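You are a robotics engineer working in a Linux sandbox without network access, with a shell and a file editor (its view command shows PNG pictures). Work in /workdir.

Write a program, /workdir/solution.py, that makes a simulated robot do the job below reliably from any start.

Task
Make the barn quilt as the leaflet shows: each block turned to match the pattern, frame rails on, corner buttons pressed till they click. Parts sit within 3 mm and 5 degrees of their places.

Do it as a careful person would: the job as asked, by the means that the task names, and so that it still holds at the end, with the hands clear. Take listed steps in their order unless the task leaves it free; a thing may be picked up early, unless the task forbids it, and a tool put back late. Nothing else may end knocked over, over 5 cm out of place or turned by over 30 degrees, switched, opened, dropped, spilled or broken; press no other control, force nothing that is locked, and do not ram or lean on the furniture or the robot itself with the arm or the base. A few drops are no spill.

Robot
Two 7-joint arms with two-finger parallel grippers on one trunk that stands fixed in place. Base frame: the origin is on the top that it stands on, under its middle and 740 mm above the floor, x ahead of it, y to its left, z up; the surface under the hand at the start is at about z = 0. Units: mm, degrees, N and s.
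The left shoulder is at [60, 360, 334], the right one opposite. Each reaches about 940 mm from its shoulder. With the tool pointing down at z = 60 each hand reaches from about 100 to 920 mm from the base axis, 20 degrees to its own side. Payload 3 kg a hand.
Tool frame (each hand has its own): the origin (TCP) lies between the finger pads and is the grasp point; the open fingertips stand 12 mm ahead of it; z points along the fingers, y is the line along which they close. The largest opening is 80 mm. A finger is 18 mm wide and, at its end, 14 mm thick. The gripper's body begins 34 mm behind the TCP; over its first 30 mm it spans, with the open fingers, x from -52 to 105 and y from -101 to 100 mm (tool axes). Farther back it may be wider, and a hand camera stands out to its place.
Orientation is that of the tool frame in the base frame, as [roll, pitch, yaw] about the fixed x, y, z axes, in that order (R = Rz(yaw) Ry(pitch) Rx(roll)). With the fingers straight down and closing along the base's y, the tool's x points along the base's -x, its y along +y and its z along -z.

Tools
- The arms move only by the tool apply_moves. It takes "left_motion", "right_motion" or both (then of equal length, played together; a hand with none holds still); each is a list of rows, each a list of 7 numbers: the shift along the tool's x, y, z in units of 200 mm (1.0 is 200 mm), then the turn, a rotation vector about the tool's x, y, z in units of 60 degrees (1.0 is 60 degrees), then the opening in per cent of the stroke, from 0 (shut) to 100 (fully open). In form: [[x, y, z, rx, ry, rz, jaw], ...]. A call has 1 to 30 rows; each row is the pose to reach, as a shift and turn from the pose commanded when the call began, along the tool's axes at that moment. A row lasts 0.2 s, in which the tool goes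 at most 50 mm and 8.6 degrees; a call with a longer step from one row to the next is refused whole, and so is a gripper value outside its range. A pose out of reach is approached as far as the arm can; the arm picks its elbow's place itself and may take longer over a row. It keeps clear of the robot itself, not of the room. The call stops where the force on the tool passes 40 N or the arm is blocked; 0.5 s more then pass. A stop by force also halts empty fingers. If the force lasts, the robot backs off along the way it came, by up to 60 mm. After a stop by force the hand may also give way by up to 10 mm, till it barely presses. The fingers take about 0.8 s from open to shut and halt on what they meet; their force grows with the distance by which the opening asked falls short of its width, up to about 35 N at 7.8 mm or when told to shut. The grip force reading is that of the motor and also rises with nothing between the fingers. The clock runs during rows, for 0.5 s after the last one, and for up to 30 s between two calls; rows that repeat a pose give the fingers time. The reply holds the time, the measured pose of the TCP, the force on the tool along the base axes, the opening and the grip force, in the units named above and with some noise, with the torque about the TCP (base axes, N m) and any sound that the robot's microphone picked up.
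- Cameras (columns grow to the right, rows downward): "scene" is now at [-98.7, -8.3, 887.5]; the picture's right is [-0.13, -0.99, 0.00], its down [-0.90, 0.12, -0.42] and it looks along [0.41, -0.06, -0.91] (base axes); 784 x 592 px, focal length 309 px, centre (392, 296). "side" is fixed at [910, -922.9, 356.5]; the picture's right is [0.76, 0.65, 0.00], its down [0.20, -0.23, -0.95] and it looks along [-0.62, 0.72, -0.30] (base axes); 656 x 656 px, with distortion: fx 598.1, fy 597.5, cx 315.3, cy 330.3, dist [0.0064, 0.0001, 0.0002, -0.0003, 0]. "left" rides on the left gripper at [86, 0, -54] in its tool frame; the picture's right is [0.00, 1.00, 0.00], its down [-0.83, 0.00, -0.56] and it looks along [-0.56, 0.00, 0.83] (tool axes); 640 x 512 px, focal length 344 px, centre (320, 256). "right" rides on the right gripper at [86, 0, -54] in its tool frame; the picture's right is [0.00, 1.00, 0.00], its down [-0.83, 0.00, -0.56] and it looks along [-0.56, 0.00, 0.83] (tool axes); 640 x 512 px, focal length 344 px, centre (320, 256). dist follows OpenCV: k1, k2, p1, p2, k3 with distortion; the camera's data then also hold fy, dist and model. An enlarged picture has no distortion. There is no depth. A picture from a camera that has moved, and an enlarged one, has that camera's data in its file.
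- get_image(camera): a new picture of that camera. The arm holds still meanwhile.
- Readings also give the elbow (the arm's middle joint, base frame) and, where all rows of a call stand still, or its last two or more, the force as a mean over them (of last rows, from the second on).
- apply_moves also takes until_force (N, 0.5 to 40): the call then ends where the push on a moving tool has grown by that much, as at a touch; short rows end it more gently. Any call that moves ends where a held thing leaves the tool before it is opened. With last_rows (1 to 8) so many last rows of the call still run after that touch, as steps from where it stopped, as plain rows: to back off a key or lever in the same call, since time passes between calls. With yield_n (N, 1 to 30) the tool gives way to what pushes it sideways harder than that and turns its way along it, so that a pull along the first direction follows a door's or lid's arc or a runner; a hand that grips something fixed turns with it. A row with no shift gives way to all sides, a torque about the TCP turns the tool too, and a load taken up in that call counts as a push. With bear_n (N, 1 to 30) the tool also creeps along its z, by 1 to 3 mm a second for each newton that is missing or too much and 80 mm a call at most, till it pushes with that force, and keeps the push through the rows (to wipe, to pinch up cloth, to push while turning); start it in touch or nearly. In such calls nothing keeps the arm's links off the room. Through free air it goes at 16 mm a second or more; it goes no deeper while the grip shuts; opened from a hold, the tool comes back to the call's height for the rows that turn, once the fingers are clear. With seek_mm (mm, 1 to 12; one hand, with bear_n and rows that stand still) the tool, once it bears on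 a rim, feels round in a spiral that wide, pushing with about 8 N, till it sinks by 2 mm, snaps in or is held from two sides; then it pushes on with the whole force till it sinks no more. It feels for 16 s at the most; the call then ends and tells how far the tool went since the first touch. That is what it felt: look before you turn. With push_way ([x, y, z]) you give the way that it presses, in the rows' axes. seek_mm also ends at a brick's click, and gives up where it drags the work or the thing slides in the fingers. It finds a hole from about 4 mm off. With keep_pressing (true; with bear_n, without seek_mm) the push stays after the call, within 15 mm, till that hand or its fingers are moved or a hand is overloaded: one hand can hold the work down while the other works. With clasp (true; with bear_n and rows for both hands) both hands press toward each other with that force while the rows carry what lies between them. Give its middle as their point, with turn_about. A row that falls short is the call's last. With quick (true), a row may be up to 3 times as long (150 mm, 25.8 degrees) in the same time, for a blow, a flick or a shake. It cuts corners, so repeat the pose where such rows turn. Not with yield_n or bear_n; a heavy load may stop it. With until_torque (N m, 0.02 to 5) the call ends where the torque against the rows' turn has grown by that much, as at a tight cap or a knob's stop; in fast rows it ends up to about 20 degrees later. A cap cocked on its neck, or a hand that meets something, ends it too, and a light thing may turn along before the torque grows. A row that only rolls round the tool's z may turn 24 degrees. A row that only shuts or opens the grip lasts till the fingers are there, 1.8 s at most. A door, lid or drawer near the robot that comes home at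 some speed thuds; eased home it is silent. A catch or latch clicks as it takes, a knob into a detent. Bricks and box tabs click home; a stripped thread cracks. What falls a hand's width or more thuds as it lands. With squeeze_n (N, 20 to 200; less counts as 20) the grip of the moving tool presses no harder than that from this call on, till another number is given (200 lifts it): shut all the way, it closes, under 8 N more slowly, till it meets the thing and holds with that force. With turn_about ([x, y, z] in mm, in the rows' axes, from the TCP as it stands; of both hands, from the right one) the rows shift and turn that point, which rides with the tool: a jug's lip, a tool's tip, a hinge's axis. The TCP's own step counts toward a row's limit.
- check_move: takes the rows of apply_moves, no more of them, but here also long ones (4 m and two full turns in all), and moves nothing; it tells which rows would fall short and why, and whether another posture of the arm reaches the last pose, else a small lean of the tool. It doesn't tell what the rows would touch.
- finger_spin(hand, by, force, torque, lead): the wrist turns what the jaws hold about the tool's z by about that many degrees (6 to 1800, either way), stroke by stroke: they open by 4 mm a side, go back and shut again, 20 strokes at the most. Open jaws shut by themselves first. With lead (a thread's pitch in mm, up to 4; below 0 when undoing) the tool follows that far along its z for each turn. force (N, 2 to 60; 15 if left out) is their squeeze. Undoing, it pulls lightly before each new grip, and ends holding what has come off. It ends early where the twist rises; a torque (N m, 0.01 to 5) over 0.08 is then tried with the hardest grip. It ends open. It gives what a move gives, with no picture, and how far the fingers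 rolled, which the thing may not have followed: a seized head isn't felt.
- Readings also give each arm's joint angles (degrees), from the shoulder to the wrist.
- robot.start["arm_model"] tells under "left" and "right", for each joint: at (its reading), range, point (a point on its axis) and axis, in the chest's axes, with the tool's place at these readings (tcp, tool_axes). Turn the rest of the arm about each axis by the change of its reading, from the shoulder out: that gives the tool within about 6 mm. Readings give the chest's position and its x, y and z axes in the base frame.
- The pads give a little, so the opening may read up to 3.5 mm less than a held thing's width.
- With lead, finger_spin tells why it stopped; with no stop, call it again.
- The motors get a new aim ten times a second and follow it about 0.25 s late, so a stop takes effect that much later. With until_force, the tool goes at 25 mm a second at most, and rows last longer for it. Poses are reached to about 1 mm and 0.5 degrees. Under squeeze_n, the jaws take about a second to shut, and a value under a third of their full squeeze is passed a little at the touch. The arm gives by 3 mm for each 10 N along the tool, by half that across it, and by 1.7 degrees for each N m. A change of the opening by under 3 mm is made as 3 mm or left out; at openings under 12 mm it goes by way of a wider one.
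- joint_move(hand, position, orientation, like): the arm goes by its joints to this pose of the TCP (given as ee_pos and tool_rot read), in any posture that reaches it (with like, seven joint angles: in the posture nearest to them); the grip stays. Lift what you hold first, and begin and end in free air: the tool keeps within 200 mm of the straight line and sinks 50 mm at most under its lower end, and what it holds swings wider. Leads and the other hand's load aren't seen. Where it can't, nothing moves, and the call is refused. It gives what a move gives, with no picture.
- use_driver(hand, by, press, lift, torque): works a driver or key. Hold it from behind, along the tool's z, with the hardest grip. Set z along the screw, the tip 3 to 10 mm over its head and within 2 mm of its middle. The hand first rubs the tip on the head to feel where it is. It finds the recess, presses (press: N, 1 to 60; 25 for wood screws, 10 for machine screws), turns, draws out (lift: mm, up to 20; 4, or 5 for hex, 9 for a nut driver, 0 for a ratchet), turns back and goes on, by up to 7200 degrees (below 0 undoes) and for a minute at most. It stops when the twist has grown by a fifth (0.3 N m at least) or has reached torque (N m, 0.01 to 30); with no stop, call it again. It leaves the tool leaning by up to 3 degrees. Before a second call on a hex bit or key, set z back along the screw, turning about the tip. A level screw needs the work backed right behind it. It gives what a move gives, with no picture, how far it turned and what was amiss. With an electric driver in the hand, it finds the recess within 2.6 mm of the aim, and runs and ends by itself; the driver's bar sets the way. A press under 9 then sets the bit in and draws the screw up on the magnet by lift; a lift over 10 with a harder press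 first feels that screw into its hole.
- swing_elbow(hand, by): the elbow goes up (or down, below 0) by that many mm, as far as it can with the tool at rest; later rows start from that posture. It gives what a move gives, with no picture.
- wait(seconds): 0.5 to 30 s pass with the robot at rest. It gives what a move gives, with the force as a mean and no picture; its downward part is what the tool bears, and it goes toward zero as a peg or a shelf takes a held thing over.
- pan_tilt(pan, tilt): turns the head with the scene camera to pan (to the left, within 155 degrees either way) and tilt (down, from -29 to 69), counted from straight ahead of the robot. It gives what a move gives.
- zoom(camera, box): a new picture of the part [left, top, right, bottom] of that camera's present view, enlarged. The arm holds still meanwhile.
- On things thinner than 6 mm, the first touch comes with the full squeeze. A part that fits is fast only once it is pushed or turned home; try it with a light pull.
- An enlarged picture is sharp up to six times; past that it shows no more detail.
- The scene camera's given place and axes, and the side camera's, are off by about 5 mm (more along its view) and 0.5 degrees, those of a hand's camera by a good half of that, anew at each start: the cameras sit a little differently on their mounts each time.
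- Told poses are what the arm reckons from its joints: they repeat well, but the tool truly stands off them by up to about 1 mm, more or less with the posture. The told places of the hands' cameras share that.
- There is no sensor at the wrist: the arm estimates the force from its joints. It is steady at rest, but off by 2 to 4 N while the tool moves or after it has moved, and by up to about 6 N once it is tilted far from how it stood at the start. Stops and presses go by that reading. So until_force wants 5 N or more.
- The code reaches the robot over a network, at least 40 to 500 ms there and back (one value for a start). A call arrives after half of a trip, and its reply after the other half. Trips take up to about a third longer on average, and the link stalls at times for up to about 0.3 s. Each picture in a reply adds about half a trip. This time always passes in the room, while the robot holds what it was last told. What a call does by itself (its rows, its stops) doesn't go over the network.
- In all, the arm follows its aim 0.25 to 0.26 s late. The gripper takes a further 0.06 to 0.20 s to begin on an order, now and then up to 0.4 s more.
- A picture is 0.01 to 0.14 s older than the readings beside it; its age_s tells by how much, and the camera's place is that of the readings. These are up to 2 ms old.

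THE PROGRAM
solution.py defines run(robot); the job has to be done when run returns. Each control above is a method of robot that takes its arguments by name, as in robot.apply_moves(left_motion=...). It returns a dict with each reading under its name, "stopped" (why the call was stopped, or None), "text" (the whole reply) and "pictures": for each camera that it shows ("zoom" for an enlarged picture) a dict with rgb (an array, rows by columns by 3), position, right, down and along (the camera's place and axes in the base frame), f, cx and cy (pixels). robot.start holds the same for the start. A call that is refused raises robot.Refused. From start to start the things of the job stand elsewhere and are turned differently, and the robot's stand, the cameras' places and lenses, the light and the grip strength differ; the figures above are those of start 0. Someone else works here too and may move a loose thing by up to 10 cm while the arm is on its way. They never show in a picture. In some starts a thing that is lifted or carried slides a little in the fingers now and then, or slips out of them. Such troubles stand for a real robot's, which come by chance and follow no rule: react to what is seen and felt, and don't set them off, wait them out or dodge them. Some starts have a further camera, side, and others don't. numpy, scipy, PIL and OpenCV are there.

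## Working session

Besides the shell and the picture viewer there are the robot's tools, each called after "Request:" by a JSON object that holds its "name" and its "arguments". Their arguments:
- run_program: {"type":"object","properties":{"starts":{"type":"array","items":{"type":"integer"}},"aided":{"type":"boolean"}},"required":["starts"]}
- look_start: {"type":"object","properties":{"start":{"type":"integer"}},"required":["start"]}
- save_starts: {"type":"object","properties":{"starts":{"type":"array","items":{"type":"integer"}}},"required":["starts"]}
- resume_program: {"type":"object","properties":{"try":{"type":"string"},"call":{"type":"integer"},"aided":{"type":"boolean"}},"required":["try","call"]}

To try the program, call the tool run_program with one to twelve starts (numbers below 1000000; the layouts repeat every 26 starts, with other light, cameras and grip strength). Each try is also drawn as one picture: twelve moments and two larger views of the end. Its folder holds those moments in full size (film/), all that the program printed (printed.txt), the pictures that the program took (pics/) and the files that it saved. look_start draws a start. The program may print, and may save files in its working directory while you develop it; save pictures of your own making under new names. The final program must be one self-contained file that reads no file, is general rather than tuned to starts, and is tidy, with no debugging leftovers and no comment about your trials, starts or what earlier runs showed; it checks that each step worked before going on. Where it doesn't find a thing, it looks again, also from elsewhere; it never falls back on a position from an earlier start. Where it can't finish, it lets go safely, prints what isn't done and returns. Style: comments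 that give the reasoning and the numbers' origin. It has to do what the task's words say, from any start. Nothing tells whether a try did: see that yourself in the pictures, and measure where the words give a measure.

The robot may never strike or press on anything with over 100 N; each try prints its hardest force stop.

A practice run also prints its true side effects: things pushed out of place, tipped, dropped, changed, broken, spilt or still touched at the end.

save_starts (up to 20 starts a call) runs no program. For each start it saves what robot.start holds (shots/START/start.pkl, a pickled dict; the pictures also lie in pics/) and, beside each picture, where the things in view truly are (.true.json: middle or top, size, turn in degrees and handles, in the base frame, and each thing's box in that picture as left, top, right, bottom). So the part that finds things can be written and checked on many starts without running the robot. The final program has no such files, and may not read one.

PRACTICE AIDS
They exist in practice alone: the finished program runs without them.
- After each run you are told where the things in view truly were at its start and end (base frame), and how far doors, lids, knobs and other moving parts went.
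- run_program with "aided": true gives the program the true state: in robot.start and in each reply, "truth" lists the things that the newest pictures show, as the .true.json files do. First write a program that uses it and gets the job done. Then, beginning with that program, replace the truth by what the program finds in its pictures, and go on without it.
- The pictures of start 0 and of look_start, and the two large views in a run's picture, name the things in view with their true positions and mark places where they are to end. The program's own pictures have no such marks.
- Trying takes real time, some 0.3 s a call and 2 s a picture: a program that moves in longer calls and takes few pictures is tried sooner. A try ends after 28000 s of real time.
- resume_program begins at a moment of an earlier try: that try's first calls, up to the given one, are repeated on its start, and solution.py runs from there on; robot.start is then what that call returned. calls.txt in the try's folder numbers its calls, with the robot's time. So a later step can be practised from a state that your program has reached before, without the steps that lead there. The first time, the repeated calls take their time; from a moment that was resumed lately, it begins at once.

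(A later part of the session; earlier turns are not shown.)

View /workdir/dev/a.png

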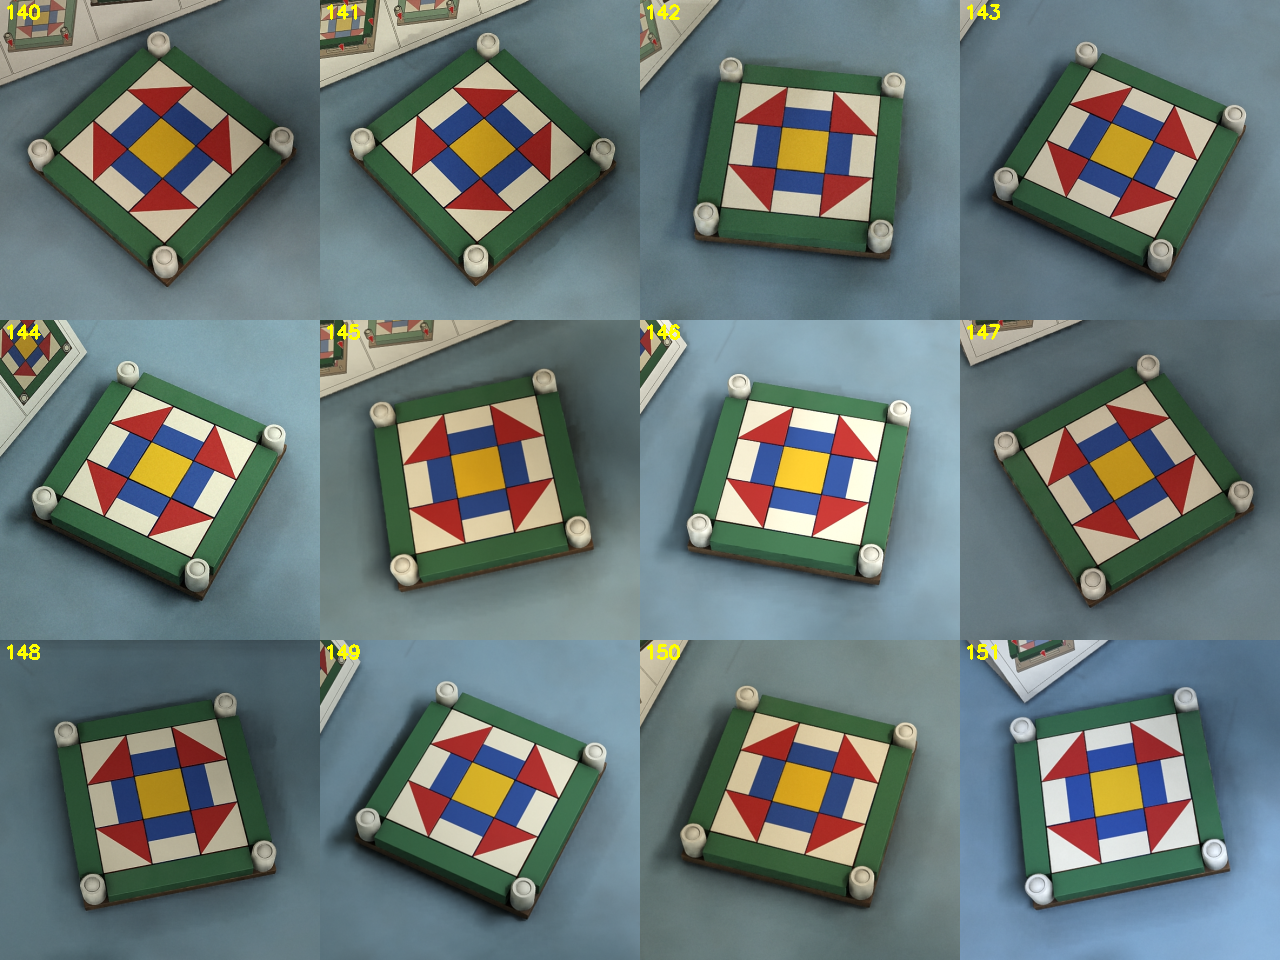

